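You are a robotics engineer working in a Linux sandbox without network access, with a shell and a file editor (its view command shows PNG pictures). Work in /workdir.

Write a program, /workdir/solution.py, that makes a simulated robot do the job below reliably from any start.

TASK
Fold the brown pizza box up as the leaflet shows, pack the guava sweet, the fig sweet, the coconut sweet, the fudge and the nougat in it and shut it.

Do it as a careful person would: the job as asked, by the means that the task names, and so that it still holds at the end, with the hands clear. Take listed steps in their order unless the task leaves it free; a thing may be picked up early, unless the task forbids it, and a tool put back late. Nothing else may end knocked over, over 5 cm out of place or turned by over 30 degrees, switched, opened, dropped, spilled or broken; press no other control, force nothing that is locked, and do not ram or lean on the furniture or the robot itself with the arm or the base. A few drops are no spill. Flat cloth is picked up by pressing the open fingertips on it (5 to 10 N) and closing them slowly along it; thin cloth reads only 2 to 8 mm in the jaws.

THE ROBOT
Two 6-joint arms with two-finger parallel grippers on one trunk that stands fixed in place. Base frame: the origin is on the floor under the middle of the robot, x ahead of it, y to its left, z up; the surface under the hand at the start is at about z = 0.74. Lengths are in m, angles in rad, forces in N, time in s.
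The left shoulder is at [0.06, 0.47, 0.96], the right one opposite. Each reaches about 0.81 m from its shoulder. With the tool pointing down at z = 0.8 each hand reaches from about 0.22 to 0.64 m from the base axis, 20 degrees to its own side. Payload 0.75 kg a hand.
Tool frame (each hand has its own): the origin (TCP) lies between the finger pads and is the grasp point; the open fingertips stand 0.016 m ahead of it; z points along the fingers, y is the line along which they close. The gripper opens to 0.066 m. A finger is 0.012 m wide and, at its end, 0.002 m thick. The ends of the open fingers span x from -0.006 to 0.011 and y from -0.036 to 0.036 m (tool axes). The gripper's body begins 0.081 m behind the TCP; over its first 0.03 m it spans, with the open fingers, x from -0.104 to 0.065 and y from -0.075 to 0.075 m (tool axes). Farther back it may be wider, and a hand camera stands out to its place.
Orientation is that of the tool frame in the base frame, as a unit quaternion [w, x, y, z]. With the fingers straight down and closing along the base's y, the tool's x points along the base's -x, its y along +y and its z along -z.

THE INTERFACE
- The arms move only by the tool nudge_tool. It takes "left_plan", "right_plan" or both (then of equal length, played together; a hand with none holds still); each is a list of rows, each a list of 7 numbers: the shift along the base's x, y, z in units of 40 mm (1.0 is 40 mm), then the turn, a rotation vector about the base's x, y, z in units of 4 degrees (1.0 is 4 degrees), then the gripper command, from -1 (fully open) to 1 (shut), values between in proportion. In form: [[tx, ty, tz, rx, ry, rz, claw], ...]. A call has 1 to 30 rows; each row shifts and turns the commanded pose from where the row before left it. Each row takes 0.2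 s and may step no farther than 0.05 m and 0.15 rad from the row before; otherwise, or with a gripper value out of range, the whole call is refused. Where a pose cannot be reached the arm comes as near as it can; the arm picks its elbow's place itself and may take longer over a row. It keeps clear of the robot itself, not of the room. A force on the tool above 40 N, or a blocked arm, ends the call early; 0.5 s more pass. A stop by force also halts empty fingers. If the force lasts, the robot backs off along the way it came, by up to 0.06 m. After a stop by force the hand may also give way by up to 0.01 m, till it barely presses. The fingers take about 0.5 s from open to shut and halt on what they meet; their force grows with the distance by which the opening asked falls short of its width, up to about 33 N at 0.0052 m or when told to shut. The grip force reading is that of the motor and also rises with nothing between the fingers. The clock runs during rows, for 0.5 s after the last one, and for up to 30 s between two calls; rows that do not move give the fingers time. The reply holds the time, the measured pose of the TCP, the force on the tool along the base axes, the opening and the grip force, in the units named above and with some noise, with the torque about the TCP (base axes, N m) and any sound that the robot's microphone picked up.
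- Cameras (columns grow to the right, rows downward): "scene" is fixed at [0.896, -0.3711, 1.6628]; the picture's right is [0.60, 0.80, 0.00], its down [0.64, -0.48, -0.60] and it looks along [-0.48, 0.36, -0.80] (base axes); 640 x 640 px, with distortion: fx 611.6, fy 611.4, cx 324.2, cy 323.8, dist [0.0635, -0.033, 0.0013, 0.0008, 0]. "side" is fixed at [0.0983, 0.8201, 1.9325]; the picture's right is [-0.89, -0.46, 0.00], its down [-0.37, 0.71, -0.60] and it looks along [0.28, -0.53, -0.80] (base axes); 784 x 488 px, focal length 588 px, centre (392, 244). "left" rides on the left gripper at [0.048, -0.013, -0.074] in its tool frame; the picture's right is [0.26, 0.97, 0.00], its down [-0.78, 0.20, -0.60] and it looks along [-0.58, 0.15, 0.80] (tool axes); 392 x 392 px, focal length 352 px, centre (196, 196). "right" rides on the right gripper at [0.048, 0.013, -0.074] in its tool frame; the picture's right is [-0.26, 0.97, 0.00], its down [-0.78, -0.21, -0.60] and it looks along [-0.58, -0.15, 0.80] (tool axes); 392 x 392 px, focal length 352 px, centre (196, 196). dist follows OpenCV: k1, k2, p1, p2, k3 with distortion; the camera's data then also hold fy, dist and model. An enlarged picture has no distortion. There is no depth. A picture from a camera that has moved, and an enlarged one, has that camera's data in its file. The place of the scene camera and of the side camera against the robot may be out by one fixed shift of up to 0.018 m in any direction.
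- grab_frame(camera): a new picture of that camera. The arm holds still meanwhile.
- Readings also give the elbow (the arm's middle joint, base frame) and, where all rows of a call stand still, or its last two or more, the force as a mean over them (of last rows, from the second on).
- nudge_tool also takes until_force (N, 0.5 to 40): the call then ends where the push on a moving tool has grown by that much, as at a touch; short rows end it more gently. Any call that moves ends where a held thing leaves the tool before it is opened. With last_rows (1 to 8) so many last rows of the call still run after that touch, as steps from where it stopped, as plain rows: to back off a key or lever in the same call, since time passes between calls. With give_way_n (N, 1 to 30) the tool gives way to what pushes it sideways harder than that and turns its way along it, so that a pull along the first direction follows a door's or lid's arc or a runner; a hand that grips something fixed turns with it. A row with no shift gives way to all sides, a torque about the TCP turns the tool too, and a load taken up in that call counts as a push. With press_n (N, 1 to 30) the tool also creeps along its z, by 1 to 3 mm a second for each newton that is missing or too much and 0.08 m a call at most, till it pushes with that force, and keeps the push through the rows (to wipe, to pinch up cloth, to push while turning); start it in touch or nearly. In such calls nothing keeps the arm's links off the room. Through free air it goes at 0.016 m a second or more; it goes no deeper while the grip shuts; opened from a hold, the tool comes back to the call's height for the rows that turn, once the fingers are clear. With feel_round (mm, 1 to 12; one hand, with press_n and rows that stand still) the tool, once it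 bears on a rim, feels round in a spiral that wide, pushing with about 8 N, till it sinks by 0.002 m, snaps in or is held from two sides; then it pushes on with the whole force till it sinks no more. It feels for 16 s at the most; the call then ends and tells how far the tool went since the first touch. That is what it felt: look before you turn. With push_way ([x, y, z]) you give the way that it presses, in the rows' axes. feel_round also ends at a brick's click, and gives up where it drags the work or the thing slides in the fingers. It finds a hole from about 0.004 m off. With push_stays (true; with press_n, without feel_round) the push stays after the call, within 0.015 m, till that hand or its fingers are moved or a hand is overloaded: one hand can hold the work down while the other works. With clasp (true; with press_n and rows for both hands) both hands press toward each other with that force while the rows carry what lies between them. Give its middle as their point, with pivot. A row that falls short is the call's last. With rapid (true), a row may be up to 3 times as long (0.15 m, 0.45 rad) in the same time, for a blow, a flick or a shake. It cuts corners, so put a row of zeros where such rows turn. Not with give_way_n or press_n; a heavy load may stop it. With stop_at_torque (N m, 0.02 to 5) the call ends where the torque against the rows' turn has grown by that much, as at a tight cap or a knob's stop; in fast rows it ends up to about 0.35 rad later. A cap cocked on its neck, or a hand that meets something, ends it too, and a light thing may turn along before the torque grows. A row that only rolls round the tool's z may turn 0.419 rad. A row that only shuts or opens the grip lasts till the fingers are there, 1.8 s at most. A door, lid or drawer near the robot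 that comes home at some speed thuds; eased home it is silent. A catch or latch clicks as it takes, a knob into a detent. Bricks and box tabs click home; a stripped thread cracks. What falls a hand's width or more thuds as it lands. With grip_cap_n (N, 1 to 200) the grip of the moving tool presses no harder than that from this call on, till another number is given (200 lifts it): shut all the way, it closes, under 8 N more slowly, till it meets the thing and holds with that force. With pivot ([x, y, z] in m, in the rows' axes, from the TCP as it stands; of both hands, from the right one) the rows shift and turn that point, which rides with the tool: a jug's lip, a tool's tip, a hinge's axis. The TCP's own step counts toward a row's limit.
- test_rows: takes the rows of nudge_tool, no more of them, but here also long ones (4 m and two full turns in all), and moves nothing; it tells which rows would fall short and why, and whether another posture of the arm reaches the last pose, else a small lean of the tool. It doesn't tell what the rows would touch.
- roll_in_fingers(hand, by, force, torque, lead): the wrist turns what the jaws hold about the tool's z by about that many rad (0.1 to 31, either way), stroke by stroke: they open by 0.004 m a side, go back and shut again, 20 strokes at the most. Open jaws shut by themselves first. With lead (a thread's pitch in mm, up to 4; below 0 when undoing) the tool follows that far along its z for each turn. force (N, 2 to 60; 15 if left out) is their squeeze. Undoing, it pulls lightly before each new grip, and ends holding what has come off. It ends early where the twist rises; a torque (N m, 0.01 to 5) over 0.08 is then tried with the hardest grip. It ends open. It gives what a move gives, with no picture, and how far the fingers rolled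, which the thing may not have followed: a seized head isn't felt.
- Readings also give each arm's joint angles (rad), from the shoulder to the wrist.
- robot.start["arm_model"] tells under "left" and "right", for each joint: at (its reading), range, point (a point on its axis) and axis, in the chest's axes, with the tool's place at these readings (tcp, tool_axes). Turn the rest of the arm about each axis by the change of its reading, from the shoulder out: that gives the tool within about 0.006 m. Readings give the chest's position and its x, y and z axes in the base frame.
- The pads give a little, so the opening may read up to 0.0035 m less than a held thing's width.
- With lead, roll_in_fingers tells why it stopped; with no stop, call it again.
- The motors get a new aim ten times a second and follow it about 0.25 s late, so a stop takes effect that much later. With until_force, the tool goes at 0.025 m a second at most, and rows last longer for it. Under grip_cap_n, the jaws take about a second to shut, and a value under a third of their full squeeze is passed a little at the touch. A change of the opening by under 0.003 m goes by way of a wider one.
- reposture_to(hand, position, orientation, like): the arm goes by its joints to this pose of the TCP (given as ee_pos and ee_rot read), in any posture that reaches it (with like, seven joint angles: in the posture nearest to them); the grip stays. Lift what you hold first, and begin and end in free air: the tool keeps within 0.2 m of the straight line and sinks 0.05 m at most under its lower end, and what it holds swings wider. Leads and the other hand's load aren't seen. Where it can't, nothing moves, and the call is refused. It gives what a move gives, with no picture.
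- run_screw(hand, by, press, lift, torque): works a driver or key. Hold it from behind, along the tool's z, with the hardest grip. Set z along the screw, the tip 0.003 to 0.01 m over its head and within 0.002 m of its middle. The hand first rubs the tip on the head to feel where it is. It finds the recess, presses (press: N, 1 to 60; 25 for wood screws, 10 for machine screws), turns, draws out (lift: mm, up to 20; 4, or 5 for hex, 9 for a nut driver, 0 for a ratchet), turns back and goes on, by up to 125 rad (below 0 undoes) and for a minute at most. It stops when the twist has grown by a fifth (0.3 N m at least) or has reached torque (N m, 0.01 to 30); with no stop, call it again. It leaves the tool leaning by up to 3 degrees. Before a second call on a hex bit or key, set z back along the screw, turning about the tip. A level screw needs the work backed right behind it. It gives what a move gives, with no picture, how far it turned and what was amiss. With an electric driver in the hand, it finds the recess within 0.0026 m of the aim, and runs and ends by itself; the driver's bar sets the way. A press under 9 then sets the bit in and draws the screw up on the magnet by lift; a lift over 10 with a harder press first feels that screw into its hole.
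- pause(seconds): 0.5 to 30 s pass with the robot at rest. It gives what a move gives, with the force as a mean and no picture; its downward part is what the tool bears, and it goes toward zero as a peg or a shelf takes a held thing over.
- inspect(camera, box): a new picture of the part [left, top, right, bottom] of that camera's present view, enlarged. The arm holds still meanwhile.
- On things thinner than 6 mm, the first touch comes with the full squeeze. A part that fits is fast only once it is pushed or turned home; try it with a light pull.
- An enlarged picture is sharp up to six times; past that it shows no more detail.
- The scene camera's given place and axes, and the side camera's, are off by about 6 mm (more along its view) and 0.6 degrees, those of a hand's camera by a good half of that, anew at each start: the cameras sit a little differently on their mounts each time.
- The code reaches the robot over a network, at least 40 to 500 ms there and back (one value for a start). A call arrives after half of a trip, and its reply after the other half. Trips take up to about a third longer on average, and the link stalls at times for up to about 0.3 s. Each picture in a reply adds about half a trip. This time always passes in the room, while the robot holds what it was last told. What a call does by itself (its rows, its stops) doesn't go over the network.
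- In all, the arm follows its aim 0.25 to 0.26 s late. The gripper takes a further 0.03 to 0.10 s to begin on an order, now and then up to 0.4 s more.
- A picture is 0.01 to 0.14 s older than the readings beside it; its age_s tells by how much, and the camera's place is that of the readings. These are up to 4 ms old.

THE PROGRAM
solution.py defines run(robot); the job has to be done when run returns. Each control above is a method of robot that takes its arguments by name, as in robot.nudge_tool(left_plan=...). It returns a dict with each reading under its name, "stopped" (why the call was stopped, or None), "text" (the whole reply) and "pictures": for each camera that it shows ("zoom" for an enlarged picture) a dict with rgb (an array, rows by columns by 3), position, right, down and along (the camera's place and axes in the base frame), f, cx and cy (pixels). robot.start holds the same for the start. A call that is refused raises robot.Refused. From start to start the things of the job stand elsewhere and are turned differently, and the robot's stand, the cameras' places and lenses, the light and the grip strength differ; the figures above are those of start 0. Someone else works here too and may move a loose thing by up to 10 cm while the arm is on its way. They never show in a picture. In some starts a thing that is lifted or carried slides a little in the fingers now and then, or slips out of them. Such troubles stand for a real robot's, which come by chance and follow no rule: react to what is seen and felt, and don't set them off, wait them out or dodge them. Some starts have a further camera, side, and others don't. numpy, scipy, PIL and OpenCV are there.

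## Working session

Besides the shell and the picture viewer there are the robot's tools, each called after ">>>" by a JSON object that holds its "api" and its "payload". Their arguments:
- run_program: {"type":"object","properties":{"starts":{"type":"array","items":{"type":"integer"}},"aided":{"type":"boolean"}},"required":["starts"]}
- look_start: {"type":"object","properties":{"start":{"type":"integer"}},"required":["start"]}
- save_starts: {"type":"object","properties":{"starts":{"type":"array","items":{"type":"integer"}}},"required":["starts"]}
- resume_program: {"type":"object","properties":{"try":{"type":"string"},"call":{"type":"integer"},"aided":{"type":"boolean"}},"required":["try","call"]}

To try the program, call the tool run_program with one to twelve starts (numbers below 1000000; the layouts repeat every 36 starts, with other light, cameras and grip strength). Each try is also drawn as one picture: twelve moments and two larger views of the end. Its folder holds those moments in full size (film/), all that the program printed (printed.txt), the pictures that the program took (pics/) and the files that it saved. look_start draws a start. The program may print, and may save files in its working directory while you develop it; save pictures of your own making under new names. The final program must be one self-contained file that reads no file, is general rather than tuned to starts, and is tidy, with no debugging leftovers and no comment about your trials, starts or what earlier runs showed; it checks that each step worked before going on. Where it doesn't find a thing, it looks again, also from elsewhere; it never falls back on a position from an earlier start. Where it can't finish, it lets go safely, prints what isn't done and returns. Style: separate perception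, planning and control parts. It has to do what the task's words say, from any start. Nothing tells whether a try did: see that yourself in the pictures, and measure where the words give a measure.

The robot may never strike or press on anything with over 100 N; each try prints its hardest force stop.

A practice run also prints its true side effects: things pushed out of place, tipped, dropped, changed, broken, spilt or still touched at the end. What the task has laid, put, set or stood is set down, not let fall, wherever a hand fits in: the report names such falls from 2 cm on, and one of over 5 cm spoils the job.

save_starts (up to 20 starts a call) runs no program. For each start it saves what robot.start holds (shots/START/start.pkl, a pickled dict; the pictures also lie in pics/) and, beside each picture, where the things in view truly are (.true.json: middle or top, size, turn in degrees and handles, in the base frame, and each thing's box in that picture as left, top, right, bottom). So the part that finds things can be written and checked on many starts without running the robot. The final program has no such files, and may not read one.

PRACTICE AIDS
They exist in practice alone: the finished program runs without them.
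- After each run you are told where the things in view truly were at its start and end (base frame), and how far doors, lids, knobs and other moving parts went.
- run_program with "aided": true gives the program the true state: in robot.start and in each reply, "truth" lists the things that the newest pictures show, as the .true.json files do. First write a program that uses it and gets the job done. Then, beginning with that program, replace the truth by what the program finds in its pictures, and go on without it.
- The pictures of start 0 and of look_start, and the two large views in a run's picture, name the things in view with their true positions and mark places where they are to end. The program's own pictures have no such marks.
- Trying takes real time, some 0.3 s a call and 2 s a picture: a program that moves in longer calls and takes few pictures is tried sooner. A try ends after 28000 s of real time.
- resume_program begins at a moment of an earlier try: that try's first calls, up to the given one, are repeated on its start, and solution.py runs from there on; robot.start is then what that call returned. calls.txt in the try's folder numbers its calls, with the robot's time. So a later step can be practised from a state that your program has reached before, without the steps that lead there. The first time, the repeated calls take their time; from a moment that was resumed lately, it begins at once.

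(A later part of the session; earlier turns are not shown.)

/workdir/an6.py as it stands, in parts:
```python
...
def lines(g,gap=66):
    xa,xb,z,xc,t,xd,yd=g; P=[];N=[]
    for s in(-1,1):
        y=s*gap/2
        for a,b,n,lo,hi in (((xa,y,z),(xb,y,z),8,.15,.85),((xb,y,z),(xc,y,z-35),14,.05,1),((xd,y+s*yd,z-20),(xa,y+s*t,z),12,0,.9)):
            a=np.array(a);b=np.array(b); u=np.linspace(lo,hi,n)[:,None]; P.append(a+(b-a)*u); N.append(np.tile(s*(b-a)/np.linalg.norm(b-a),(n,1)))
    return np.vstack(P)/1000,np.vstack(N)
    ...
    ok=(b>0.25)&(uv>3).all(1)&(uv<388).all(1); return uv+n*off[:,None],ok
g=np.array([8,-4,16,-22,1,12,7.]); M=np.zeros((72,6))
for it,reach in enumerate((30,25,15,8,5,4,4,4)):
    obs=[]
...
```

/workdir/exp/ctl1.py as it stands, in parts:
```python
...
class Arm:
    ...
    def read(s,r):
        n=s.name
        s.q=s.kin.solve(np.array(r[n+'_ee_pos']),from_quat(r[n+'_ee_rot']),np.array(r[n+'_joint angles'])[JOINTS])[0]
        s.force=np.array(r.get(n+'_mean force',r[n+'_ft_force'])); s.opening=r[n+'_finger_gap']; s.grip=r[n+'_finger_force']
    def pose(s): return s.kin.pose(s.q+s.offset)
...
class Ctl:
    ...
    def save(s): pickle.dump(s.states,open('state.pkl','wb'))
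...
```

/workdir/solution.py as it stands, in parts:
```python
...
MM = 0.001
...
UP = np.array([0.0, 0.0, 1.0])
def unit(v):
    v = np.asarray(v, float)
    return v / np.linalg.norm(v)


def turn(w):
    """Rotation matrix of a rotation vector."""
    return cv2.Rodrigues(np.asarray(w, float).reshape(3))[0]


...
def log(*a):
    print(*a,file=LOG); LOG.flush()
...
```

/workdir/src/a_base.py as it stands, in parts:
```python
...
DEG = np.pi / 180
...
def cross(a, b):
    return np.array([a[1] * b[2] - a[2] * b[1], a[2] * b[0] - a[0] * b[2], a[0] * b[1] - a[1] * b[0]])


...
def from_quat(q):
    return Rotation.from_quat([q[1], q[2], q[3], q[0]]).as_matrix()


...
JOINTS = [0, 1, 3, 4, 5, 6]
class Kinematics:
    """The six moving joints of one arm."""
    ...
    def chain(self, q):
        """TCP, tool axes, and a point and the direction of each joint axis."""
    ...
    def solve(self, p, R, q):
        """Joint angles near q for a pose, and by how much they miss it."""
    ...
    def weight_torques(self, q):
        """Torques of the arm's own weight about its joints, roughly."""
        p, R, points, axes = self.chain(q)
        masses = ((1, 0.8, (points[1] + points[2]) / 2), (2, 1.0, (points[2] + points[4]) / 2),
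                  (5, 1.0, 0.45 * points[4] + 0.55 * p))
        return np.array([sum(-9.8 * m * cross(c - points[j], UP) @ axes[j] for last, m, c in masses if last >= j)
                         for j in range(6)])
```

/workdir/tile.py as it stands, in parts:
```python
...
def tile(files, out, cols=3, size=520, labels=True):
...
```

```bash
cd /workdir && sed -i 's/y=s\*gap\/2$/y=s*(gap\/2+0.6)/; s/g=np.array(\[8,-4,16,-22,1,12,7.\])/g=np.array([8,-1.6,16,-9.2,1.2,12.7,8.5])/; s/enumerate((30,25,15,8,5,4,4,4))/enumerate((30,25,20,15,12,8,8,5,4,4,4,4))/; /^# colours/,$d' an6.py && python3 an6.py | tail -9
cat > src/b_box.py <<'EOF'


# ---------------------------------------------------------------- the box

CARD = 3 * MM
SIDES = {'left': -1, 'right': 1}


def mirrored(half):
    return half + [(-x, y) for x, y in reversed(half)]


def cut_blank():
    """The panels of the flat blank in mm: parent, a point of the crease, the way out from it, outline.

    The origin is the middle of the floor, y points to the lid."""
    panels = {
        'floor': (None, (0, 0), (0, 0), mirrored([(91.5, -96.5), (91.5, 96.5)])),
        'front wall': ('floor', (0, -96.5), (0, -1), mirrored([(91.5, -96.5), (93, -98), (93, -144.5)])),
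        'wall top': ('front wall', (0, -144.5), (0, -1), mirrored([(89.5, -144.5), (89.1, -151.5)])),
        'inner wall': ('wall top', (0, -151.5), (0, -1), mirrored(
            [(89.1, -151.5), (86.5, -196.5), (69, -196.5), (67, -199.5), (34, -199.5), (32, -196.5)])),
        'back wall': ('floor', (0, 96.5), (0, 1), mirrored([(91.5, 96.5), (91.5, 144.5)])),
        'lid': ('back wall', (0, 144.5), (0, 1), mirrored([(87.3, 144.5), (87.3, 327.5)])),
        'lid flap': ('lid', (0, 327.5), (0, 1), mirrored([(81, 327.5), (70, 367)])),
    }
    for name, s in SIDES.items():
        def on_side(outline):
            return [(s * x, y) for x, y in outline]
        wall = name + ' side'
        panels[wall] = ('floor', (s * 91.5, 0), (s, 0), on_side([(91.5, -93), (139.5, -93), (139.5, 93), (91.5, 93)]))
        panels[name + ' front ear'] = (wall, (s * 116, -93), (0, -1), on_side(
            [(94.6, -93), (94.6, -151.5), (128, -151.5), (138, -131.5), (138, -93)]))
        panels[name + ' back ear'] = (wall, (s * 116, 93), (0, 1), on_side(
            [(94.6, 93), (94.6, 147), (128, 147), (138, 128), (138, 93)]))
        panels[name + ' lid wing'] = ('lid', (s * 87.3, 240), (s, 0), on_side(
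            [(87.3, 149), (96, 150.5), (104, 156), (112, 165), (120, 177), (127, 192), (127, 304), (87.3, 320)]))
    return panels


PANELS = cut_blank()
NAMES = list(PANELS)
SLOTS = [[(s * 32, -91.7), (s * 69, -91.7), (s * 69, -87.3), (s * 32, -87.3)] for s in (-1, 1)]


class Sheet:
    """Which panel lies where on the flat blank, and points along its cut edges."""

    CORNER, CELL = np.array([-0.16, -0.22]), 0.4 * MM

    def __init__(self):
        self.map = np.full((1520, 800), 255, np.uint8)
        shapes = [(i, PANELS[name][3], i) for i, name in enumerate(NAMES)] + [(0, slot, 255) for slot in SLOTS]
        for _, outline, label in shapes:
            cells = (np.array(outline) * MM - self.CORNER) / self.CELL
            cv2.fillPoly(self.map, [np.round(cells * 16).astype(np.int32)], label, shift=4)
        rows = []
        for i, outline, _ in shapes:
            corners = np.array(outline) * MM
            for a, b in zip(corners, np.roll(corners, -1, 0)):
                count = int(np.linalg.norm(b - a) / 0.004)
                along = unit(b - a)
                for point in a + np.outer((np.arange(count) + 0.5) / max(count, 1), b - a):
                    for out in (np.array([along[1], -along[0]]), np.array([-along[1], along[0]])):
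                        if self.panel_at(point - out * MM) == i and self.panel_at(point + out * MM) == 255:
                            rows.append([i, *point, 0, *out, 0])
        rows = np.array(rows)
        self.owner, self.points, self.outward = rows[:, 0].astype(int), rows[:, 1:4], rows[:, 4:7]

    def panel_at(self, xy):
        cell = np.clip(np.nan_to_num((xy - self.CORNER) / self.CELL + 0.5), 0, (799, 1519)).astype(int)
        return self.map[cell[..., 1], cell[..., 0]]


SHEET = Sheet()


class Box:
    """Where the box lies and how far each crease is bent."""

    def __init__(self, x, y, z, yaw):
        self.values = dict(x=x, y=y, z=z, yaw=yaw, **dict.fromkeys(NAMES[1:], 0.0))

    def __getitem__(self, name):
        return self.values[name]

    def changed(self, values):
        other = Box(0, 0, 0, 0)
        other.values = {**self.values, **values}
        return other

    def way(self, x, y, z):
        """A direction in the box's axes as one in the base frame."""
        return turn(UP * self['yaw']) @ np.array([x, y, z], float)

    def point(self, x, y, z):
        """A place in the box's axes (mm, z above the table) as one in the base frame."""
        return np.array([self['x'], self['y'], self['z']]) + self.way(x, y, z) * MM

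    def local(self, p):
        return (p - self.point(0, 0, 0)) @ turn(UP * self['yaw']) / MM

    def frames(self):
        """For each panel the turn and shift that take its place on the flat blank to the base frame."""
        frames = {'floor': (turn(UP * self['yaw']), self.point(0, 0, 0) + UP * CARD / 2)}
        for name in NAMES[1:]:
            parent, crease, out, _ = PANELS[name]
            R, t = frames[parent]
            bend = turn(np.array([out[1], -out[0], 0]) * self[name])
            crease = np.array([*crease, 0]) * MM
            frames[name] = (R @ bend, t + R @ (crease - bend @ crease))
        return np.array([f[0] for f in frames.values()]), np.array([f[1] for f in frames.values()])

    def place(self, owner, points):
        R, t = self.frames()
        return np.einsum('nij,nj->ni', R[owner], points) + t[owner]

    def hits(self, eye, targets):
        """For each panel and target: where the ray from the eye meets the panel (1 is at the target), or inf."""
        R, t = self.frames()
        start = np.einsum('pij,pi->pj', R, eye - t)
        ways = (targets - eye) @ R
        reach = -start[:, 2:] / np.where(np.abs(ways[..., 2]) < 1e-9, 1e-9, ways[..., 2])
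        met = SHEET.panel_at(start[:, None, :2] + reach[..., None] * ways[..., :2]) == np.arange(len(NAMES))[:, None]
        return np.where(met & (reach > 0), reach, np.inf)
EOF
python3 - <<'EOF'
import pickle,json
D=pickle.load(open('/workdir/runs/005_start30/log.pkl','rb'))
print(D.keys()); e=[e for e in D['log'] if 'pic' in e][0]; print(e.keys(), e['pic'].keys() if hasattr(e['pic'],'keys') else e['pic'], e['r'].keys())
import glob
print({ (t['foot_top_z'][0]) for f in glob.glob('/workdir/shots/*/pics/*.true.json') for t in json.load(open(f))['things'] if 'foot_top_z' in t})
import numpy as np
print({tuple(np.round(pickle.load(open(f'/workdir/shots/{k}/start.pkl','rb'))['chest position'],3)) for k in range(36)})
EOF
cat runs/005_start30/solution.py | tail -50
```

```text
4 [ 7.9  -1.7  16.23 -9.08  0.75 12.54  7.98] 0.22974855632595098 0.9333456724059377 0.8843954248366015 0.4411764705882353
4 [ 7.88 -1.71 16.23 -9.11  0.84 12.5   8.11] 0.21875228221611234 0.6903402677293103 0.8778594771241831 0.4264705882352941
4 [ 7.87 -1.71 16.23 -9.12  0.87 12.49  8.14] 0.21595432237262205 0.7635672124016221 0.875 0.4264705882352941
[ 0.28  0.09 -0.33  1.58  0.1  -1.45] [-0.28  0.1   0.33 -2.09 -0.1   1.68] [2.27 1.68 3.   2.53 0.95 2.76] [5.75 4.02 7.89 5.81 2.52 7.22]
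[[ 2.82 -0.73 -3.82  2.09  0.02 -0.46]
 [ 2.12 -1.44 -1.86  0.34  1.42  0.63]
 [ 1.09  1.01 -7.17 -0.81 -1.25  0.55]
 [-4.08  2.78  6.67 -3.32 -1.07 -1.9 ]]
[0.28 0.24 0.24 0.24 0.45 0.27 0.41]
dict_keys(['start', 'log'])
dict_keys(['hand', 'p', 'R', 'r', 'pic', 'truth']) dict_keys(['position', 'right', 'down', 'along', 'f', 'cx', 'cy', 'age_s', 'rgb']) dict_keys(['stopped', 'text', 'time', 'left_ee_pos', 'left_ee_rot', 'left_ft_force', 'left_mean force', 'left_ft_torque', 'left_finger_gap', 'left_finger_force', 'left_joint angles', 'left_elbow', 'right_ee_pos', 'right_ee_rot', 'right_ft_force', 'right_mean force', 'right_ft_torque', 'right_finger_gap', 'right_finger_force', 'right_joint angles', 'right_elbow', "left joints allow a turn about the tool's z of", 'chest position', 'chest axes', 'pictures'])
{0.74}
{(np.float64(-0.0), np.float64(0.0), np.float64(0.96))}
import numpy as np, pickle
from scipy.spatial.transform import Rotation as Rot
def frame(z,y):
    z=np.array(z,float); z/=np.linalg.norm(z); y=np.array(y,float); y-=z*(y@z); y/=np.linalg.norm(y)
    return np.stack([np.cross(y,z),y,z],1)
def quat(R):
    q=Rot.from_matrix(R).as_quat(); return [q[3],q[0],q[1],q[2]]
def run(robot):
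    rng=np.random.default_rng(1)
    log=[]
    for hand,s in (('left',1),('right',-1)):
        other='right' if hand=='left' else 'left'
        robot.reposture_to(hand=other,position=[0.33,-s*0.42,1.0],orientation=[0,0,1,0])
        p=np.array([0.33,s*0.15,0.92]); R=frame([0,0,-1],[0,1,0])
        r=robot.reposture_to(hand=hand,position=p.tolist(),orientation=quat(R))
        for k in range(22):
            p2=np.array([rng.uniform(0.26,0.40),s*rng.uniform(-0.02,0.2)-0.02,rng.uniform(0.83,0.93)])
            yaw=rng.uniform(-1.5,1.5)*0.8-s*0.8
            z=np.array([rng.uniform(-0.3,0.5),-s*rng.uniform(0.0,0.8),-1])
            R2=frame(z,[-np.sin(yaw),np.cos(yaw),0])
            steps=[(p2,R2)]
            for j in range(2):
                steps.append((steps[-1][0]+rng.normal(size=3)*0.008, Rot.from_rotvec(rng.normal(size=3)*0.03).as_matrix()@steps[-1][1]))
            for j,(p2,R2) in enumerate(steps):
                w=Rot.from_matrix(R2@R.T).as_rotvec(); d=p2-p
                n=int(max(np.linalg.norm(d)/0.03,np.linalg.norm(w)/0.12))+1
                rows=[list(d/n/0.04)+list(np.degrees(w)/n/4)+[-1]]*n+[[0]*6+[-1]]*2
                r=robot.nudge_tool(**{hand+'_plan':[[float(v) for v in x] for x in rows]})
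                p,R=p2,R2
                e={'hand':hand,'p':p,'R':R,'r':{a:b for a,b in r.items() if a!='truth'}}
                if r['stopped']: print(k,r['stopped'])
                if j==0:
                    g=robot.grab_frame(camera=hand); e['pic']=g['pictures'][hand]; e['truth']=g['truth']
                log.append(e)
    pickle.dump({'start':robot.start,'log':log},open('log.pkl','wb'))
```

```bash
cd /workdir && cat > src/c_vision.py <<'EOF'


# ---------------------------------------------------------------- perception

TABLE = 0.74
OPEN = 0.066


class Picture:
    """A picture without distortion, the colours that matter in it, and the camera's place."""

    def __init__(self, data):
        rgb, self.f = np.ascontiguousarray(data['rgb']), float(data['f'])
        self.centre = np.array([data['cx'], data['cy']]) - 0.5
        if 'dist' in data:
            lens, plain = (np.array([[self.f, 0, self.centre[0]], [0, fy, self.centre[1]], [0, 0, 1]])
                           for fy in (data.get('fy', self.f), self.f))
            rgb = cv2.undistort(rgb, lens, np.array(data['dist'], float), None, plain)
        self.size = np.array(rgb.shape[1::-1])
        self.position = np.array(data['position'], float)
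        self.axes = Rotation.from_matrix(np.stack([data['right'], data['down'], data['along']], 1)).as_matrix()
        self.rgb = cv2.GaussianBlur(rgb.astype(np.float32), (0, 0), 0.8) + 4
        red, green, blue = cv2.split(self.rgb)
        self.card_light = np.log(np.maximum(2 * red - green, 20))
        smooth = cv2.GaussianBlur(self.rgb, (0, 0), 1.2)
        self.redness, self.blueness = np.log(smooth[..., 0] / smooth[..., 1]), np.log(smooth[..., 2] / smooth[..., 1])
        self.table = (self.redness < -0.04) & (self.blueness < -0.09)
        self.card = (self.redness > 0.03) & (self.redness < 0.4) & (self.blueness < -0.09) & (self.blueness > -0.55)
        other = cv2.morphologyEx((~self.table & ~self.card).astype(np.uint8), cv2.MORPH_OPEN, np.ones((7, 7)))
        self.hidden = cv2.dilate(other, np.ones((7, 7))) > 0

    def pixels(self, points):
        seen = (points - self.position) @ self.axes
        return self.centre + self.f * seen[..., :2] / np.maximum(seen[..., 2:], 1e-3)

    def inside(self, uv, margin=2):
        return ((uv >= margin) & (uv <= self.size - 1 - margin)).all(-1)

    def at(self, image, uv):
        uv = np.clip(uv, -1, 2000).astype(np.float32).reshape(-1, uv.shape[-2], 2)
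        return cv2.remap(image.astype(np.float32), uv[..., 0], uv[..., 1], cv2.INTER_LINEAR,
                         borderMode=cv2.BORDER_REPLICATE)

    def on_level(self, uv, z):
        """Where the rays through these pixels meet a level plane."""
        rays = np.c_[(uv - self.centre) / self.f, np.ones(len(uv))] @ self.axes.T
        return self.position + rays * (z - self.position[2]) / np.minimum(rays[:, 2:], -1e-3)


def normals_in(picture, points, along, outward):
    """The pixels of points on edges, and the edges' outward normals in the picture."""
    uv = picture.pixels(points)
    tangent = picture.pixels(points + along * MM) - uv
    normal = tangent[:, ::-1] * [1, -1] / (np.linalg.norm(tangent, axis=1)[:, None] + 1e-9)
    return uv, normal * np.sign(((picture.pixels(points + outward * MM) - uv) * normal).sum(1))[:, None]


def falls_across(picture, image, uv, normal, reach):
    """By how much the image falls along each normal, pixel by pixel from -reach to reach."""
    steps = np.arange(-reach - 1.0, reach + 2)
    profile = picture.at(image, uv[:, None] + normal[:, None] * steps[:, None])
    return profile[:, :-2] - profile[:, 2:]


def strongest(falls):
    """Offset and strength of the best edge in each row, near ones preferred."""
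    reach = falls.shape[1] // 2
    offsets, rows = np.arange(-reach, reach + 1), np.arange(len(falls))
    best = np.clip((falls * (1 - 0.5 * (offsets / reach) ** 2)).argmax(1), 1, 2 * reach - 1)
    before, peak, after = falls[rows, best - 1], falls[rows, best], falls[rows, best + 1]
    fine = np.clip(0.5 * (before - after) / np.minimum(before - 2 * peak + after, -1e-6), -0.5, 0.5)
    return offsets[best] + fine, np.where((peak >= before) & (peak >= after), peak, 0)


class Edges:
    """The cut edges of a box that a picture should show, and where it does show them."""

    def __init__(self, picture, box, reach, panels=None):
        self.picture = picture
        R, t = box.frames()
        keep = np.ones(len(SHEET.owner), bool) if panels is None else np.isin(SHEET.owner, [NAMES.index(n) for n in panels])
        owner, points = SHEET.owner[keep], SHEET.points[keep].copy()
        face, outward = R[owner][:, :, 2], np.einsum('nij,nj->ni', R[owner], SHEET.outward[keep])
        to_eye = picture.position - box.place(owner, points)
        distance = np.linalg.norm(to_eye, axis=1)
        facing = (face * to_eye).sum(1) / distance
        points[:, 2] = np.sign(facing) * CARD / 2
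        places = box.place(owner, points)
        uv, normal = normals_in(picture, places, np.cross(face, outward), outward)
        hits = box.hits(picture.position, places + outward * MM)
        hits[owner, np.arange(len(owner))] = np.inf
        seen = ((np.abs(facing) > 0.12) & picture.inside(uv, 3) & (hits.min(0) > 1 - 0.003 / distance)
                & (picture.at(picture.hidden, uv)[0] < 0.5))
        either = (np.isfinite(hits.min(0)) & ((outward * to_eye).sum(1) < 0.1 * distance))[seen]
        self.owner, self.points, self.normal, uv = owner[seen], points[seen], normal[seen], uv[seen]
        self.spacing = np.minimum(picture.f * 0.004 / distance[seen] / 6, 1)
        self.offset = self.strength = np.zeros(0)
        if seen.any():
            falls = falls_across(picture, picture.card_light, uv, self.normal, reach)
            self.offset, self.strength = strongest(np.where(either[:, None], 1.5 * np.abs(falls), falls))
        self.uv = uv + self.normal * self.offset[:, None]
        self.found = self.strength > 0.08
        if seen.any():
            self.found &= (picture.at(picture.hidden, self.uv)[0] < 0.5) & picture.inside(self.uv)
            self.found &= picture.at(picture.card, self.uv - 3 * self.normal)[0] > 0.4

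    def misses(self, box):
        """How far, in pixels, the box's edges lie from those found."""
        misses = ((self.picture.pixels(box.place(self.owner, self.points)) - self.uv) * self.normal).sum(1)
        return misses[self.found]


class Fingers:
    """The outlines of a hand's own fingers in its picture; they tell how the camera sits on the hand."""

    def __init__(self, view, reach):
        lines = []
        for s in (-1, 1):
            y = s * (view.opening / MM / 2 + 0.6)
            for a, b, out, part in (((7.9, y, 16.2), (-1.7, y, 16.2), (0, 0, 1), np.linspace(0.2, 0.8, 5)),
                                    ((-1.7, y, 16.2), (-9.1, y, -18.8), (-1, 0, 0), np.linspace(0.05, 1, 8)),
                                    ((7.9, y + s * 0.9, 16.2), (12.5, y + s * 8.1, -3.8), (1, 0, 0.3), np.linspace(0.1, 1, 7))):
                a, b = np.array(a) * MM, np.array(b) * MM
                lines += [[a + (b - a) * u, unit(b - a), out] for u in part]
        self.view = view
        self.points, along, outward = np.array(lines).transpose(1, 0, 2)
        p, R = view.tool
        uv, self.normal = normals_in(view, p + self.points @ R.T, along @ R.T, outward @ R.T)
        light, colour = view.rgb.max(2), view.rgb.max(2) - view.rgb.min(2)
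        dark = -np.clip(np.maximum(light - 54, 0) / 50 + np.maximum(colour / 20 - 0.25, 0), 0, 1.2)
        offset, strength = strongest(falls_across(view, dark, uv, self.normal, reach))
        self.uv, self.found = uv + self.normal * offset[:, None], (strength > 0.25) & view.inside(uv)

    def misses(self):
        p, R = self.view.tool
        return ((self.view.pixels(p + self.points @ R.T) - self.uv) * self.normal).sum(1)[self.found]


class Calibration:
    """How an arm and its camera truly sit: joint zeros, give under the arm's weight, the camera's mount."""

    SPREAD = np.r_[[0.02, 0.03, 0.03, 0.04, 0.05, 0.05], [0.003, 0.003], [0.003] * 3, [0.004] * 3]

    def __init__(self, kinematics):
        self.kinematics, self.values = kinematics, np.zeros(14)

    def joint_errors(self, q):
        errors = self.values[:6].copy()
        errors[1:3] += self.values[6:8] * self.kinematics.weight_torques(q)[1:3]
        return errors


class HandView(Picture):
    """A picture of a hand's camera, placed by the arm's calibration."""

    def __init__(self, data, calibration, q, opening):
        super().__init__(data)
        self.calibration, self.q, self.opening = calibration, q.copy(), opening
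        p, R = calibration.kinematics.pose(q)
        self.mount = (self.position - p) @ R, R.T @ self.axes
        self.place()

    def place(self):
        values = self.calibration.values
        self.tool = p, R = self.calibration.kinematics.pose(self.q + self.calibration.joint_errors(self.q))
        self.position, self.axes = p + R @ (self.mount[0] + values[8:11]), R @ turn(values[11:]) @ self.mount[1]


def robust_fit(misses, x, prior, spread, scale, rounds=3):
    """Gauss-Newton with outliers weighed down and a Gaussian prior; gives the values and their spread."""
    x = np.array(x, float)
    for _ in range(rounds):
        r = misses(x)
        J = np.stack([(misses(x + 1e-5 * e) - r) / 1e-5 for e in np.eye(len(x))], 1)
        weights = 1 / (1 + (r / scale) ** 2) ** 2 / (3 * scale) ** 2
        normal = J.T @ (J * weights[:, None]) + np.diag(1 / spread ** 2)
        x -= np.linalg.solve(normal, J.T @ (weights * r) + (x - prior) / spread ** 2)
    return x, np.sqrt(np.diag(np.linalg.inv(normal)))


def calibrate(views, box, reaches):
    """Fits the arms' calibrations and the flat blank's place to hand pictures of it."""
    arms = list({id(view.calibration): view.calibration for view in views}.values())
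    names = ['x', 'y', 'yaw']

    def apply(x):
        for i, arm in enumerate(arms):
            if (arm.values != x[3 + 14 * i:17 + 14 * i]).any():
                arm.values = x[3 + 14 * i:17 + 14 * i].copy()
                for view in views:
                    if view.calibration is arm:
                        view.place()
        return box.changed(dict(zip(names, x)))

    def misses(x):
        blank = apply(x)
        return np.concatenate([e.misses(blank) for e in edges] + [f.misses() for f in fingers])

    x = np.r_[[box[n] for n in names], np.concatenate([arm.values for arm in arms])]
    prior = np.r_[x[:3], np.zeros(14 * len(arms))]
    spread = np.r_[0.03, 0.03, 0.1, np.tile(Calibration.SPREAD, len(arms))]
    for reach in reaches:
        edges = [Edges(view, apply(x), reach) for view in views]
        fingers = [Fingers(view, min(reach, 25)) for view in views]
        x, _ = robust_fit(misses, x, prior, spread, reach / 2.5, 2)
    return apply(x)
EOF
cat > lib.py <<'EOF'
import pickle,json,glob,sys,time
for _f in ('a_base','b_box','c_vision'): exec(open(f'/workdir/src/{_f}.py').read())
from PIL import Image
np.set_printoptions(precision=1,suppress=True,linewidth=200)
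def draw(view,box,reach=4,scale=1.5):
    im=np.clip(view.rgb-4,0,255).astype(np.uint8); im[view.hidden]=im[view.hidden]*0.7+np.array([0,0,60])
    im=cv2.resize(im,None,fx=scale,fy=scale,interpolation=cv2.INTER_CUBIC)
    e=Edges(view,box,reach); uv=view.pixels(box.place(e.owner,e.points))
    for p,f,o in zip(uv,e.found,e.offset): cv2.circle(im,tuple(np.round(((p+0.5)*scale-0.5)*16).astype(int).tolist()),20,(0,0,255) if f and abs(o)<1.5 else (255,255,0) if f else (255,0,0),-1,cv2.LINE_AA,4)
    return im
def sheet(ims,cols,out='/workdir/v/a.png'):
    h=max(i.shape[0] for i in ims); w=max(i.shape[1] for i in ims)
    ims=[np.pad(i,((0,h-i.shape[0]),(0,w-i.shape[1]),(0,0))) for i in ims]
    while len(ims)%cols: ims.append(np.zeros_like(ims[0]))
    Image.fromarray(np.vstack([np.hstack(ims[i:i+cols]) for i in range(0,len(ims),cols)])).save(out)
def read_q(K,r,h): return K.solve(np.array(r[h+'_ee_pos']),from_quat(r[h+'_ee_rot']),np.array(r[h+'_joint angles'])[JOINTS])[0]
EOF
cat > t1.py <<'EOF'
from lib import *
for run in ('005_start30','005_start21'):
    D=pickle.load(open(f'runs/{run}/log.pkl','rb')); views=[]; cal={}
    for h in('left','right'):
        K=Kinematics(D['start']['arm_model'][h],np.array([0,0,.96])); cal[h]=Calibration(K)
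        views+=[HandView(e['pic'],cal[h],read_q(K,e['r'],h),e['r'][h+'_finger_gap']) for e in D['log'] if e['hand']==h and 'pic' in e]
    b=[t for t in D['start']['truth'] if t['name']=='brown pizza box'][0]
    box=Box(*b['centre'][:2],TABLE,b['yaw']*DEG); t=time.time()
    train=views[::3]
    box=calibrate(train,box,(60,50,40,25,15,8,5,3)); print(run,time.time()-t,b['centre'],b['yaw'],box['x'],box['y'],box['yaw']/DEG)
    for h in cal: print(h,cal[h].values*1000)
    for v in views: v.place()
    print(np.array([np.median(np.abs(Edges(v,box,8).misses(box))) for v in views]))
    box=calibrate(views,box,(8,5,3)); print(box['x'],box['y'],box['yaw']/DEG)
    for h in cal: print(h,cal[h].values*1000)
    print(np.array([np.median(np.abs(Edges(v,box,8).misses(box))) for v in views]))
    pickle.dump(({h:cal[h].values for h in cal},box.values),open(f'cal_{run}.pkl','wb'))
sheet([draw(v,box,scale=1.1) for v in views[::4]],4)
EOF
python3 t1.py
```

```text
005_start30 4.720426082611084 [0.34, 0.019, 0.741] -178.0 0.33239302378899643 0.022049172629049922 -177.289496067426
left [ -9.5  11.4  -8.5  -8.9  65.4 -26.5  -0.8   2.2   2.9  -0.9  -2.7   4.8   1.9  -0.6]
right [ 15.3   0.2  -2.6   9.4 -20.9 -39.6   0.1   1.9   1.8  -1.3  -1.6   4.5   3.2   0.4]
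[0.4 1.6 0.4 1.  1.2 0.9 0.3 0.8 1.1 0.3 1.3 0.6 0.2 1.8 0.5 0.4 0.2 0.9 0.6 1.4 1.1 0.3 0.5 0.3 0.3 0.8 0.6 0.3 1.  0.2 0.3 0.4 0.4 0.7 0.5 0.7 0.3 0.5 0.5 0.1 0.5 0.4 0.4 0.4]
0.3337164331728263 0.021039732732968927 -177.6092127674576
left [-10.6  11.9 -10.3  -8.7  65.3 -33.9  -0.6   1.7   3.1  -1.   -3.3   4.    2.9  -0.4]
right [ 11.7  -5.    1.9   9.8 -20.9 -39.2   0.4   1.5   1.7  -1.1  -2.    4.8   5.6   1.2]
[0.2 0.7 0.9 0.6 0.7 0.6 0.9 0.3 0.6 0.9 0.1 0.4 0.1 1.6 0.1 0.4 0.2 0.3 0.6 0.2 0.7 0.2 0.6 0.5 0.3 0.5 0.3 0.3 0.6 0.3 0.3 0.5 0.3 0.8 0.1 0.5 0.3 0.5 0.4 0.3 0.3 0.4 0.3 0.3]
005_start21 4.582236289978027 [0.378, 0.045, 0.741] 177.0 0.38305065272965994 0.03752124735972565 176.6147291738567
left [  4.1  -6.7  -2.1  31.4 -58.3 -51.2   0.    1.2   1.7   1.2  -6.8   0.1  -2.5  -0.2]
right [  7.5   5.2  -6.2 -60.6  -6.7  52.1   0.    1.5  -4.3   3.    6.7  -1.5   2.3  -0.3]
[0.3 1.9 0.9 0.6 1.2 0.4 0.2 1.4 1.8 0.3 0.7 0.5 0.3 1.1 0.8 0.4 1.  1.4 0.7 0.7 0.5 0.4 0.8 0.3 0.2 0.8 0.6 0.3 0.6 0.2 0.2 0.6 0.4 0.2 0.3 0.7 0.2 0.3 0.3 0.2 0.3 0.4 0.3 0.7]
0.384062023309873 0.038536127854596786 176.48414921171658
left [  1.2  -6.1   1.1  32.4 -62.  -59.5   0.2   0.8   2.1   0.7  -7.4  -2.6  -5.   -2.1]
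right [  7.8   7.4  -7.8 -59.9  -7.3  53.9  -0.2   1.5  -4.7   3.2   6.8  -1.2   2.7   0.9]
[0.6 0.3 0.8 0.3 1.2 0.4 0.3 0.3 0.6 0.5 0.3 0.4 0.3 0.5 0.3 0.7 1.  0.3 0.7 0.2 0.2 0.3 0.9 0.3 0.4 0.6 0.2 0.3 0.5 0.2 0.2 0.4 0.3 0.1 0.4 0.3 0.2 0.3 0.3 0.2 0.4 0.4 0.3 0.4]
```

View /workdir/v/a.png

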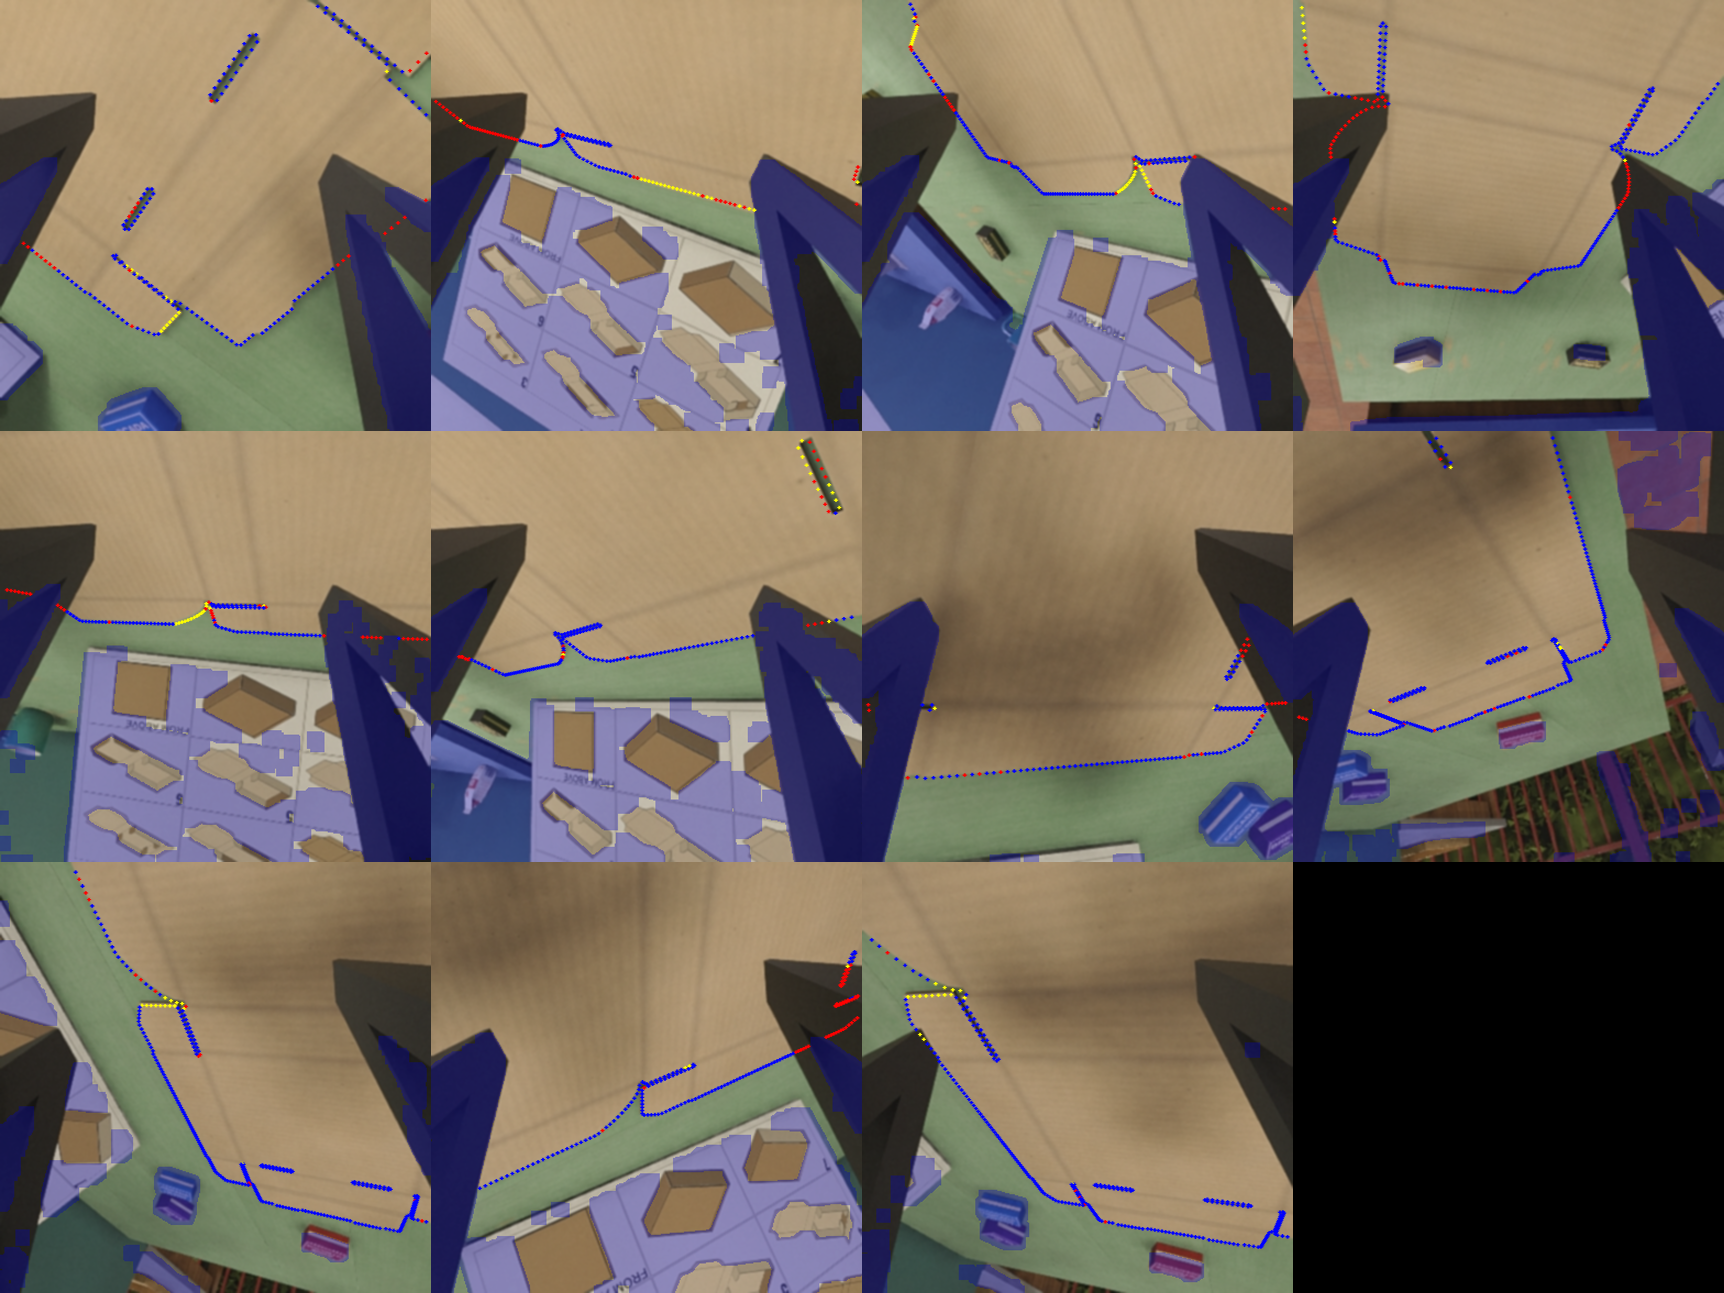

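```bash
cd /workdir && cat > t2.py <<'EOF'
from lib import *
acc={}; P=[]
for run in ('005_start30','005_start21'):
    D=pickle.load(open(f'runs/{run}/log.pkl','rb')); cv,bv=pickle.load(open(f'cal_{run}.pkl','rb')); box=Box(0,0,0,0).changed(bv)
    for h in('left','right'):
        K=Kinematics(D['start']['arm_model'][h],np.array([0,0,.96])); cal=Calibration(K); cal.values=cv[h]
        for e in D['log']:
            if e['hand']!=h or 'pic' not in e: continue
            v=HandView(e['pic'],cal,read_q(K,e['r'],h),0.066); v.hidden|=cv2.dilate(cv2.morphologyEx((v.rgb.max(2)<85).astype(np.uint8),cv2.MORPH_OPEN,np.ones((9,9))),np.ones((9,9)))>0
            p0,R0=v.position,v.axes; x=np.zeros(6)
            def m(x): v.position=p0+x[:3]; v.axes=turn(x[3:])@R0; return E.misses(box)
            for reach in (8,5,4):
                E=Edges(v,box,reach)
                if E.found.sum()<20: break
                x,_=robust_fit(m,x,np.zeros(6),np.array([.002]*3+[.008]*3),reach/3); m(x)
            else:
                E=Edges(v,box,7); W=v.on_level(E.uv,0.743); Q=box.local(W)[:,:2]; d=np.linalg.norm(W-v.position,axis=1); steep=(v.position[2]-0.743)/d
                ok=E.found&(d<0.3)&(steep>0.6)&(E.strength>0.12)
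                P.append(np.c_[Q,E.points[:,:2]*1000,E.owner][ok])
P=np.vstack(P); P[:,0]=np.abs(P[:,0]); P[:,2]=np.abs(P[:,2]); print(len(P))
for i,n in enumerate(NAMES):
    if n.startswith('left'): continue
    ids=[i]+([NAMES.index(n.replace('right','left'))] if n.startswith('right') else [])
    for poly in [PANELS[n][3]]+([SLOTS[1]] if i==0 else []):
      C=np.array(poly,float)
      for a,b in zip(C,np.roll(C,-1,0)):
        if a[0]<0 and b[0]<0: continue
        t=unit(b-a); nn=np.array([t[1],-t[0]]); s=(P[:,2:4]-a)@t
        k=np.isin(P[:,4],ids)&(np.abs((P[:,2:4]-a)@nn)<0.01)&(s>0)&(s<np.linalg.norm(b-a))
        if k.sum()<8: continue
        r=(P[k,:2]-a)@nn; s=s[k]; h=s<np.median(s)
        print(n,a,b,k.sum(),'shift first/second half',nn*np.median(r[h]) if h.any() else '',nn*np.median(r[~h]),'mad %.2f'%np.median(np.abs(r-np.median(r))))
EOF
python3 t2.py
```

```text
3092
floor [ 91.5 -96.5] [91.5 96.5] 44 shift first/second half [ 0.2 -0. ] [ 0.2 -0. ] mad 0.23
floor [ 32.  -91.7] [ 69.  -91.7] 196 shift first/second half [-0.   0.1] [-0.   0.1] mad 0.19
floor [ 69.  -91.7] [ 69.  -87.3] 23 shift first/second half  [-0.5  0. ] mad 0.26
floor [ 69.  -87.3] [ 32.  -87.3] 192 shift first/second half [-0.  -0.1] [-0.  -0.1] mad 0.13
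floor [ 32.  -87.3] [ 32.  -91.7] 25 shift first/second half  [0.3 0. ] mad 0.29
front wall [ 93. -98.] [  93.  -144.5] 102 shift first/second half [1.3 0. ] [0.1 0. ] mad 0.25
wall top [  89.5 -144.5] [  89.1 -151.5] 8 shift first/second half  [-0.3  0. ] mad 0.08
inner wall [  89.1 -151.5] [  86.5 -196.5] 70 shift first/second half [-0.1  0. ] [-0.3  0. ] mad 0.14
inner wall [  86.5 -196.5] [  69.  -196.5] 19 shift first/second half [-0.  -0.1] [-0. -0.] mad 0.11
inner wall [  67.  -199.5] [  34.  -199.5] 45 shift first/second half [-0.  -0.1] [-0.  -0.1] mad 0.04
inner wall [  32.  -196.5] [ -32.  -196.5] 45 shift first/second half [-0.  -0.1] [-0.  -0.1] mad 0.05
back wall [91.5 96.5] [ 91.5 144.5] 327 shift first/second half [ 0.1 -0. ] [ 0.4 -0. ] mad 0.21
back wall [ 91.5 144.5] [-91.5 144.5] 21 shift first/second half  [0.  0.3] mad 0.60
lid [ 87.3 144.5] [ 87.3 327.5] 29 shift first/second half  [ 0.5 -0. ] mad 0.39
right side [ 91.5 -93. ] [139.5 -93. ] 14 shift first/second half  [ 0.  -0.4] mad 0.23
right side [139.5 -93. ] [139.5  93. ] 491 shift first/second half [ 0. -0.] [-0.  0.] mad 0.07
right side [139.5  93. ] [91.5 93. ] 32 shift first/second half  [0.  0.8] mad 1.04
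right front ear [ 94.6 -93. ] [  94.6 -151.5] 130 shift first/second half [0. 0.] [0.2 0. ] mad 0.24
right front ear [  94.6 -151.5] [ 128.  -151.5] 43 shift first/second half [ 0.  -0.9] [ 0.  -0.8] mad 0.10
right front ear [ 128.  -151.5] [ 138.  -131.5] 23 shift first/second half [ 0.1 -0. ] [ 0.2 -0.1] mad 0.09
right front ear [ 138.  -131.5] [138. -93.] 46 shift first/second half [-0.2  0. ] [-0.3  0. ] mad 0.09
right back ear [94.6 93. ] [ 94.6 147. ] 369 shift first/second half [-0.1  0. ] [-0.1  0. ] mad 0.10
right back ear [ 94.6 147. ] [128. 147.] 153 shift first/second half [-0.   0.5] [-0.   0.4] mad 0.33
right back ear [128. 147.] [138. 128.] 80 shift first/second half [-0.1 -0. ] [-0.2 -0.1] mad 0.18
right back ear [138. 128.] [138.  93.] 89 shift first/second half [-0.3 -0. ] [-0.5 -0. ] mad 0.11
right lid wing [ 87.3 149. ] [ 96.  150.5] 43 shift first/second half  [-0.   0.2] mad 0.25
right lid wing [ 96.  150.5] [104. 156.] 43 shift first/second half  [-0.2  0.3] mad 0.21
right lid wing [104. 156.] [112. 165.] 61 shift first/second half [-0.3  0.3] [-0.3  0.3] mad 0.23
right lid wing [112. 165.] [120. 177.] 49 shift first/second half [-0.4  0.3] [-0.5  0.3] mad 0.28
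right lid wing [120. 177.] [127. 192.] 56 shift first/second half [-0.6  0.3] [-0.4  0.2] mad 0.28
right lid wing [127. 192.] [127. 304.] 170 shift first/second half [ 0.2 -0. ] [ 0.2 -0. ] mad 0.13
right lid wing [127. 304.] [ 87.3 320. ] 36 shift first/second half [-0.  -0.1] [-0.1 -0.1] mad 0.11
```

```bash
cd /workdir && python3 - <<'EOF'
import re
s=open('src/b_box.py').read()
s=s.replace("[(94.6, -93), (94.6, -151.5), (128, -151.5), (138, -131.5), (138, -93)]","[(94.6, -93), (94.6, -152.3), (127.7, -152.3), (137.8, -132), (137.8, -93)]")
s=s.replace("[(94.6, 93), (94.6, 147), (128, 147), (138, 128), (138, 93)]","[(94.6, 93), (94.6, 147.5), (127.5, 147.5), (137.7, 128.5), (137.7, 93)]")
s=s.replace("[(87.3, 149), (96, 150.5), (104, 156), (112, 165), (120, 177), (127, 192), (127, 304), (87.3, 320)]","[(87.5, 149.2), (96, 150.7), (103.8, 156.3), (111.7, 165.3), (119.5, 177.3), (127.2, 193.5), (127.2, 303.8),\n             (87.5, 320)]").replace("87.3, 144.5), (87.3, 327.5","87.5, 144.5), (87.5, 327.5").replace("(s * 87.3, 240)","(s * 87.5, 240)")
s=s.replace("s * 32, -91.7), (s * 69, -91.7), (s * 69, -87.3), (s * 32, -87.3","s * 32.3, -91.6), (s * 68.5, -91.6), (s * 68.5, -87.4), (s * 32.3, -87.4")
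open('src/b_box.py','w').write(s)
EOF
cat > t3.py <<'EOF'
from lib import *
from scipy.optimize import least_squares
for run in ('005_start30','005_start21'):
  D=pickle.load(open(f'runs/{run}/log.pkl','rb')); cv,bv=pickle.load(open(f'cal_{run}.pkl','rb')); box=Box(0,0,0,0).changed(bv)
  for h in('left','right'):
    K=Kinematics(D['start']['arm_model'][h],np.array([0,0,.96])); cal=Calibration(K); cal.values=cv[h]; V=[]; prev=None
    for e in D['log']:
        if e['hand']!=h: continue
        q=read_q(K,e['r'],h)
        if 'pic' in e and prev is not None:
            v=HandView(e['pic'],cal,q,0.066); v.hidden|=cv2.dilate(cv2.morphologyEx((v.rgb.max(2)<85).astype(np.uint8),cv2.MORPH_OPEN,np.ones((9,9))),np.ones((9,9)))>0
            p0,R0=v.position,v.axes; x=np.zeros(6)
            def m(x): v.position=p0+x[:3]; v.axes=turn(x[3:])@R0; return E.misses(box)
            for reach in (8,5,3):
                E=Edges(v,box,reach); x,_=robust_fit(m,x,np.zeros(6),np.array([.002]*3+[.008]*3),reach/3); m(x)
            E=Edges(v,box,3); v.place(); p,R,P,A=K.chain(q)
            com=p+R@[-0.015,0,-0.115]; tw=np.array([np.cross(com-P[j],[0,0,-8.])@A[j] for j in range(6)])
            V.append((v,E,Fingers(v,4),K.weight_torques(q),tw,np.sign(q-prev)))
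        prev=q
    def res(x,use):
        x=x*use; out=[]; b=box.changed(dict(x=box['x']+x[12],y=box['y']+x[13],z=TABLE+x[14]))
        for v,E,Fg,tg,tw,d in V:
            q=v.q+x[:6]; q[1:3]+=x[15:17]*tg[1:3]; q[3:]+=x[17:20]*tw[3:]+x[20:23]*np.tanh(tw[3:]/0.02); q+=x[23:29]*d
            v.tool=p,R=K.pose(q); v.position,v.axes=p+R@(v.mount[0]+x[6:9]),R@turn(x[9:12])@v.mount[1]
            out+=[E.misses(b),Fg.misses()]
        return np.concatenate(out)
    x0=np.r_[cv[h][:6],cv[h][8:],0,0,0,cv[h][6:8],np.zeros(12)]; sp=np.r_[[.05]*6,[.003]*3,[.004]*3,[.02]*3,[.003]*2,[.03]*3,[.01]*3,[.005]*6]
    for name,ix in (('base',np.r_[0:14]),('+z',np.r_[0:15]),('+sag',np.r_[0:14,15:17]),('+wristsag',np.r_[0:14,15:20]),('+backlash',np.r_[0:14,15:17,20:23]),('+dir',np.r_[0:14,15:17,23:29]),('all',np.r_[0:29])):
        use=np.zeros(29); use[ix]=1
        x,s=robust_fit(lambda x:res(x,use),x0*use,np.zeros(29),sp,2,4); r=res(x,use)
        print(run[-2:],h,name,'mean|r| %.2f'%np.abs(r).mean(),x[ix[12:]]*1000)
EOF
python3 t3.py
```

```text
30 left base mean|r| 0.73 [-2.7  1.6]
30 left +z mean|r| 0.73 [-2.3  1.8 -1.1]
30 left +sag mean|r| 0.69 [-0.9  1.6 -0.3  1.8]
30 left +wristsag mean|r| 0.68 [-1.4  1.9 -0.   1.4  2.2  6.2  5.4]
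30 left +backlash mean|r| 0.69 [-1.3  1.7 -0.3  1.5  1.   2.5  2.1]
30 left +dir mean|r| 0.64 [-1.1  2.2  0.2  2.5  0.6  0.3  1.   0.8 -0.   0.1]
30 left all mean|r| 0.64 [-0.8  2.  -2.3 -0.1  2.1 -2.1  4.9  1.9  1.5  2.2 -0.8  0.5  0.1  0.7  0.7  0.3  0.1]
30 right base mean|r| 0.54 [0.8 1.5]
30 right +z mean|r| 0.52 [ 1.4  0.7 -2.5]
30 right +sag mean|r| 0.50 [-0.  -0.4  0.5  1.3]
30 right +wristsag mean|r| 0.49 [ 0.5 -0.1  0.4  1.6 -3.1 -2.3 -0.1]
30 right +backlash mean|r| 0.50 [ 0.  -0.3  0.5  1.3 -0.1 -0.1  0.2]
30 right +dir mean|r| 0.48 [ 0.3 -0.9  0.5  1.2  0.3 -0.1 -0.   0.3  0.5  0. ]
30 right all mean|r| 0.47 [ 1.6 -0.6 -2.1  0.1  1.5  1.1 -2.4 -1.9 -0.2  0.2 -0.   0.2 -0.2 -0.   0.4  0.4  0. ]
21 left base mean|r| 0.71 [-0.1  0.2]
21 left +z mean|r| 0.68 [ 0.   0.8 -3.3]
21 left +sag mean|r| 0.66 [-0.2  0.7  0.4  0.6]
21 left +wristsag mean|r| 0.63 [-0.4  1.   0.8  0.1 -8.9  7.  -1.3]
21 left +backlash mean|r| 0.65 [ 0.5  0.8  0.3  0.8 -1.8 -2.4 -0.7]
21 left +dir mean|r| 0.62 [-0.   1.   0.6  0.6  0.4  0.7  0.7  0.8 -0.2 -0.6]
21 left all mean|r| 0.61 [ 0.3  0.8 -0.8  0.5  0.5 -5.3  4.8  1.9 -0.3 -2.6 -0.7  0.1  0.5  0.5  0.4  0.  -0.3]
21 right base mean|r| 0.54 [-0.6 -0.1]
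21 right +z mean|r| 0.52 [ 0.1 -1.  -2.2]
21 right +sag mean|r| 0.50 [ 0.  -0.6 -0.1  1.6]
21 right +wristsag mean|r| 0.50 [ 0.3 -0.6 -0.1  1.7 -3.2 -0.2  1. ]
21 right +backlash mean|r| 0.50 [ 0.1 -0.6 -0.1  1.5 -0.2 -0.   0.6]
21 right +dir mean|r| 0.48 [-0.  -1.9  0.1  1.1  0.5 -0.3  0.   0.1  0.6 -0. ]
21 right all mean|r| 0.45 [ 1.7 -1.7 -3.2 -0.4  1.5  1.8  0.7 -4.9  0.1 -0.   0.7  0.4 -0.3  0.1  0.1  0.6  0.1]
```

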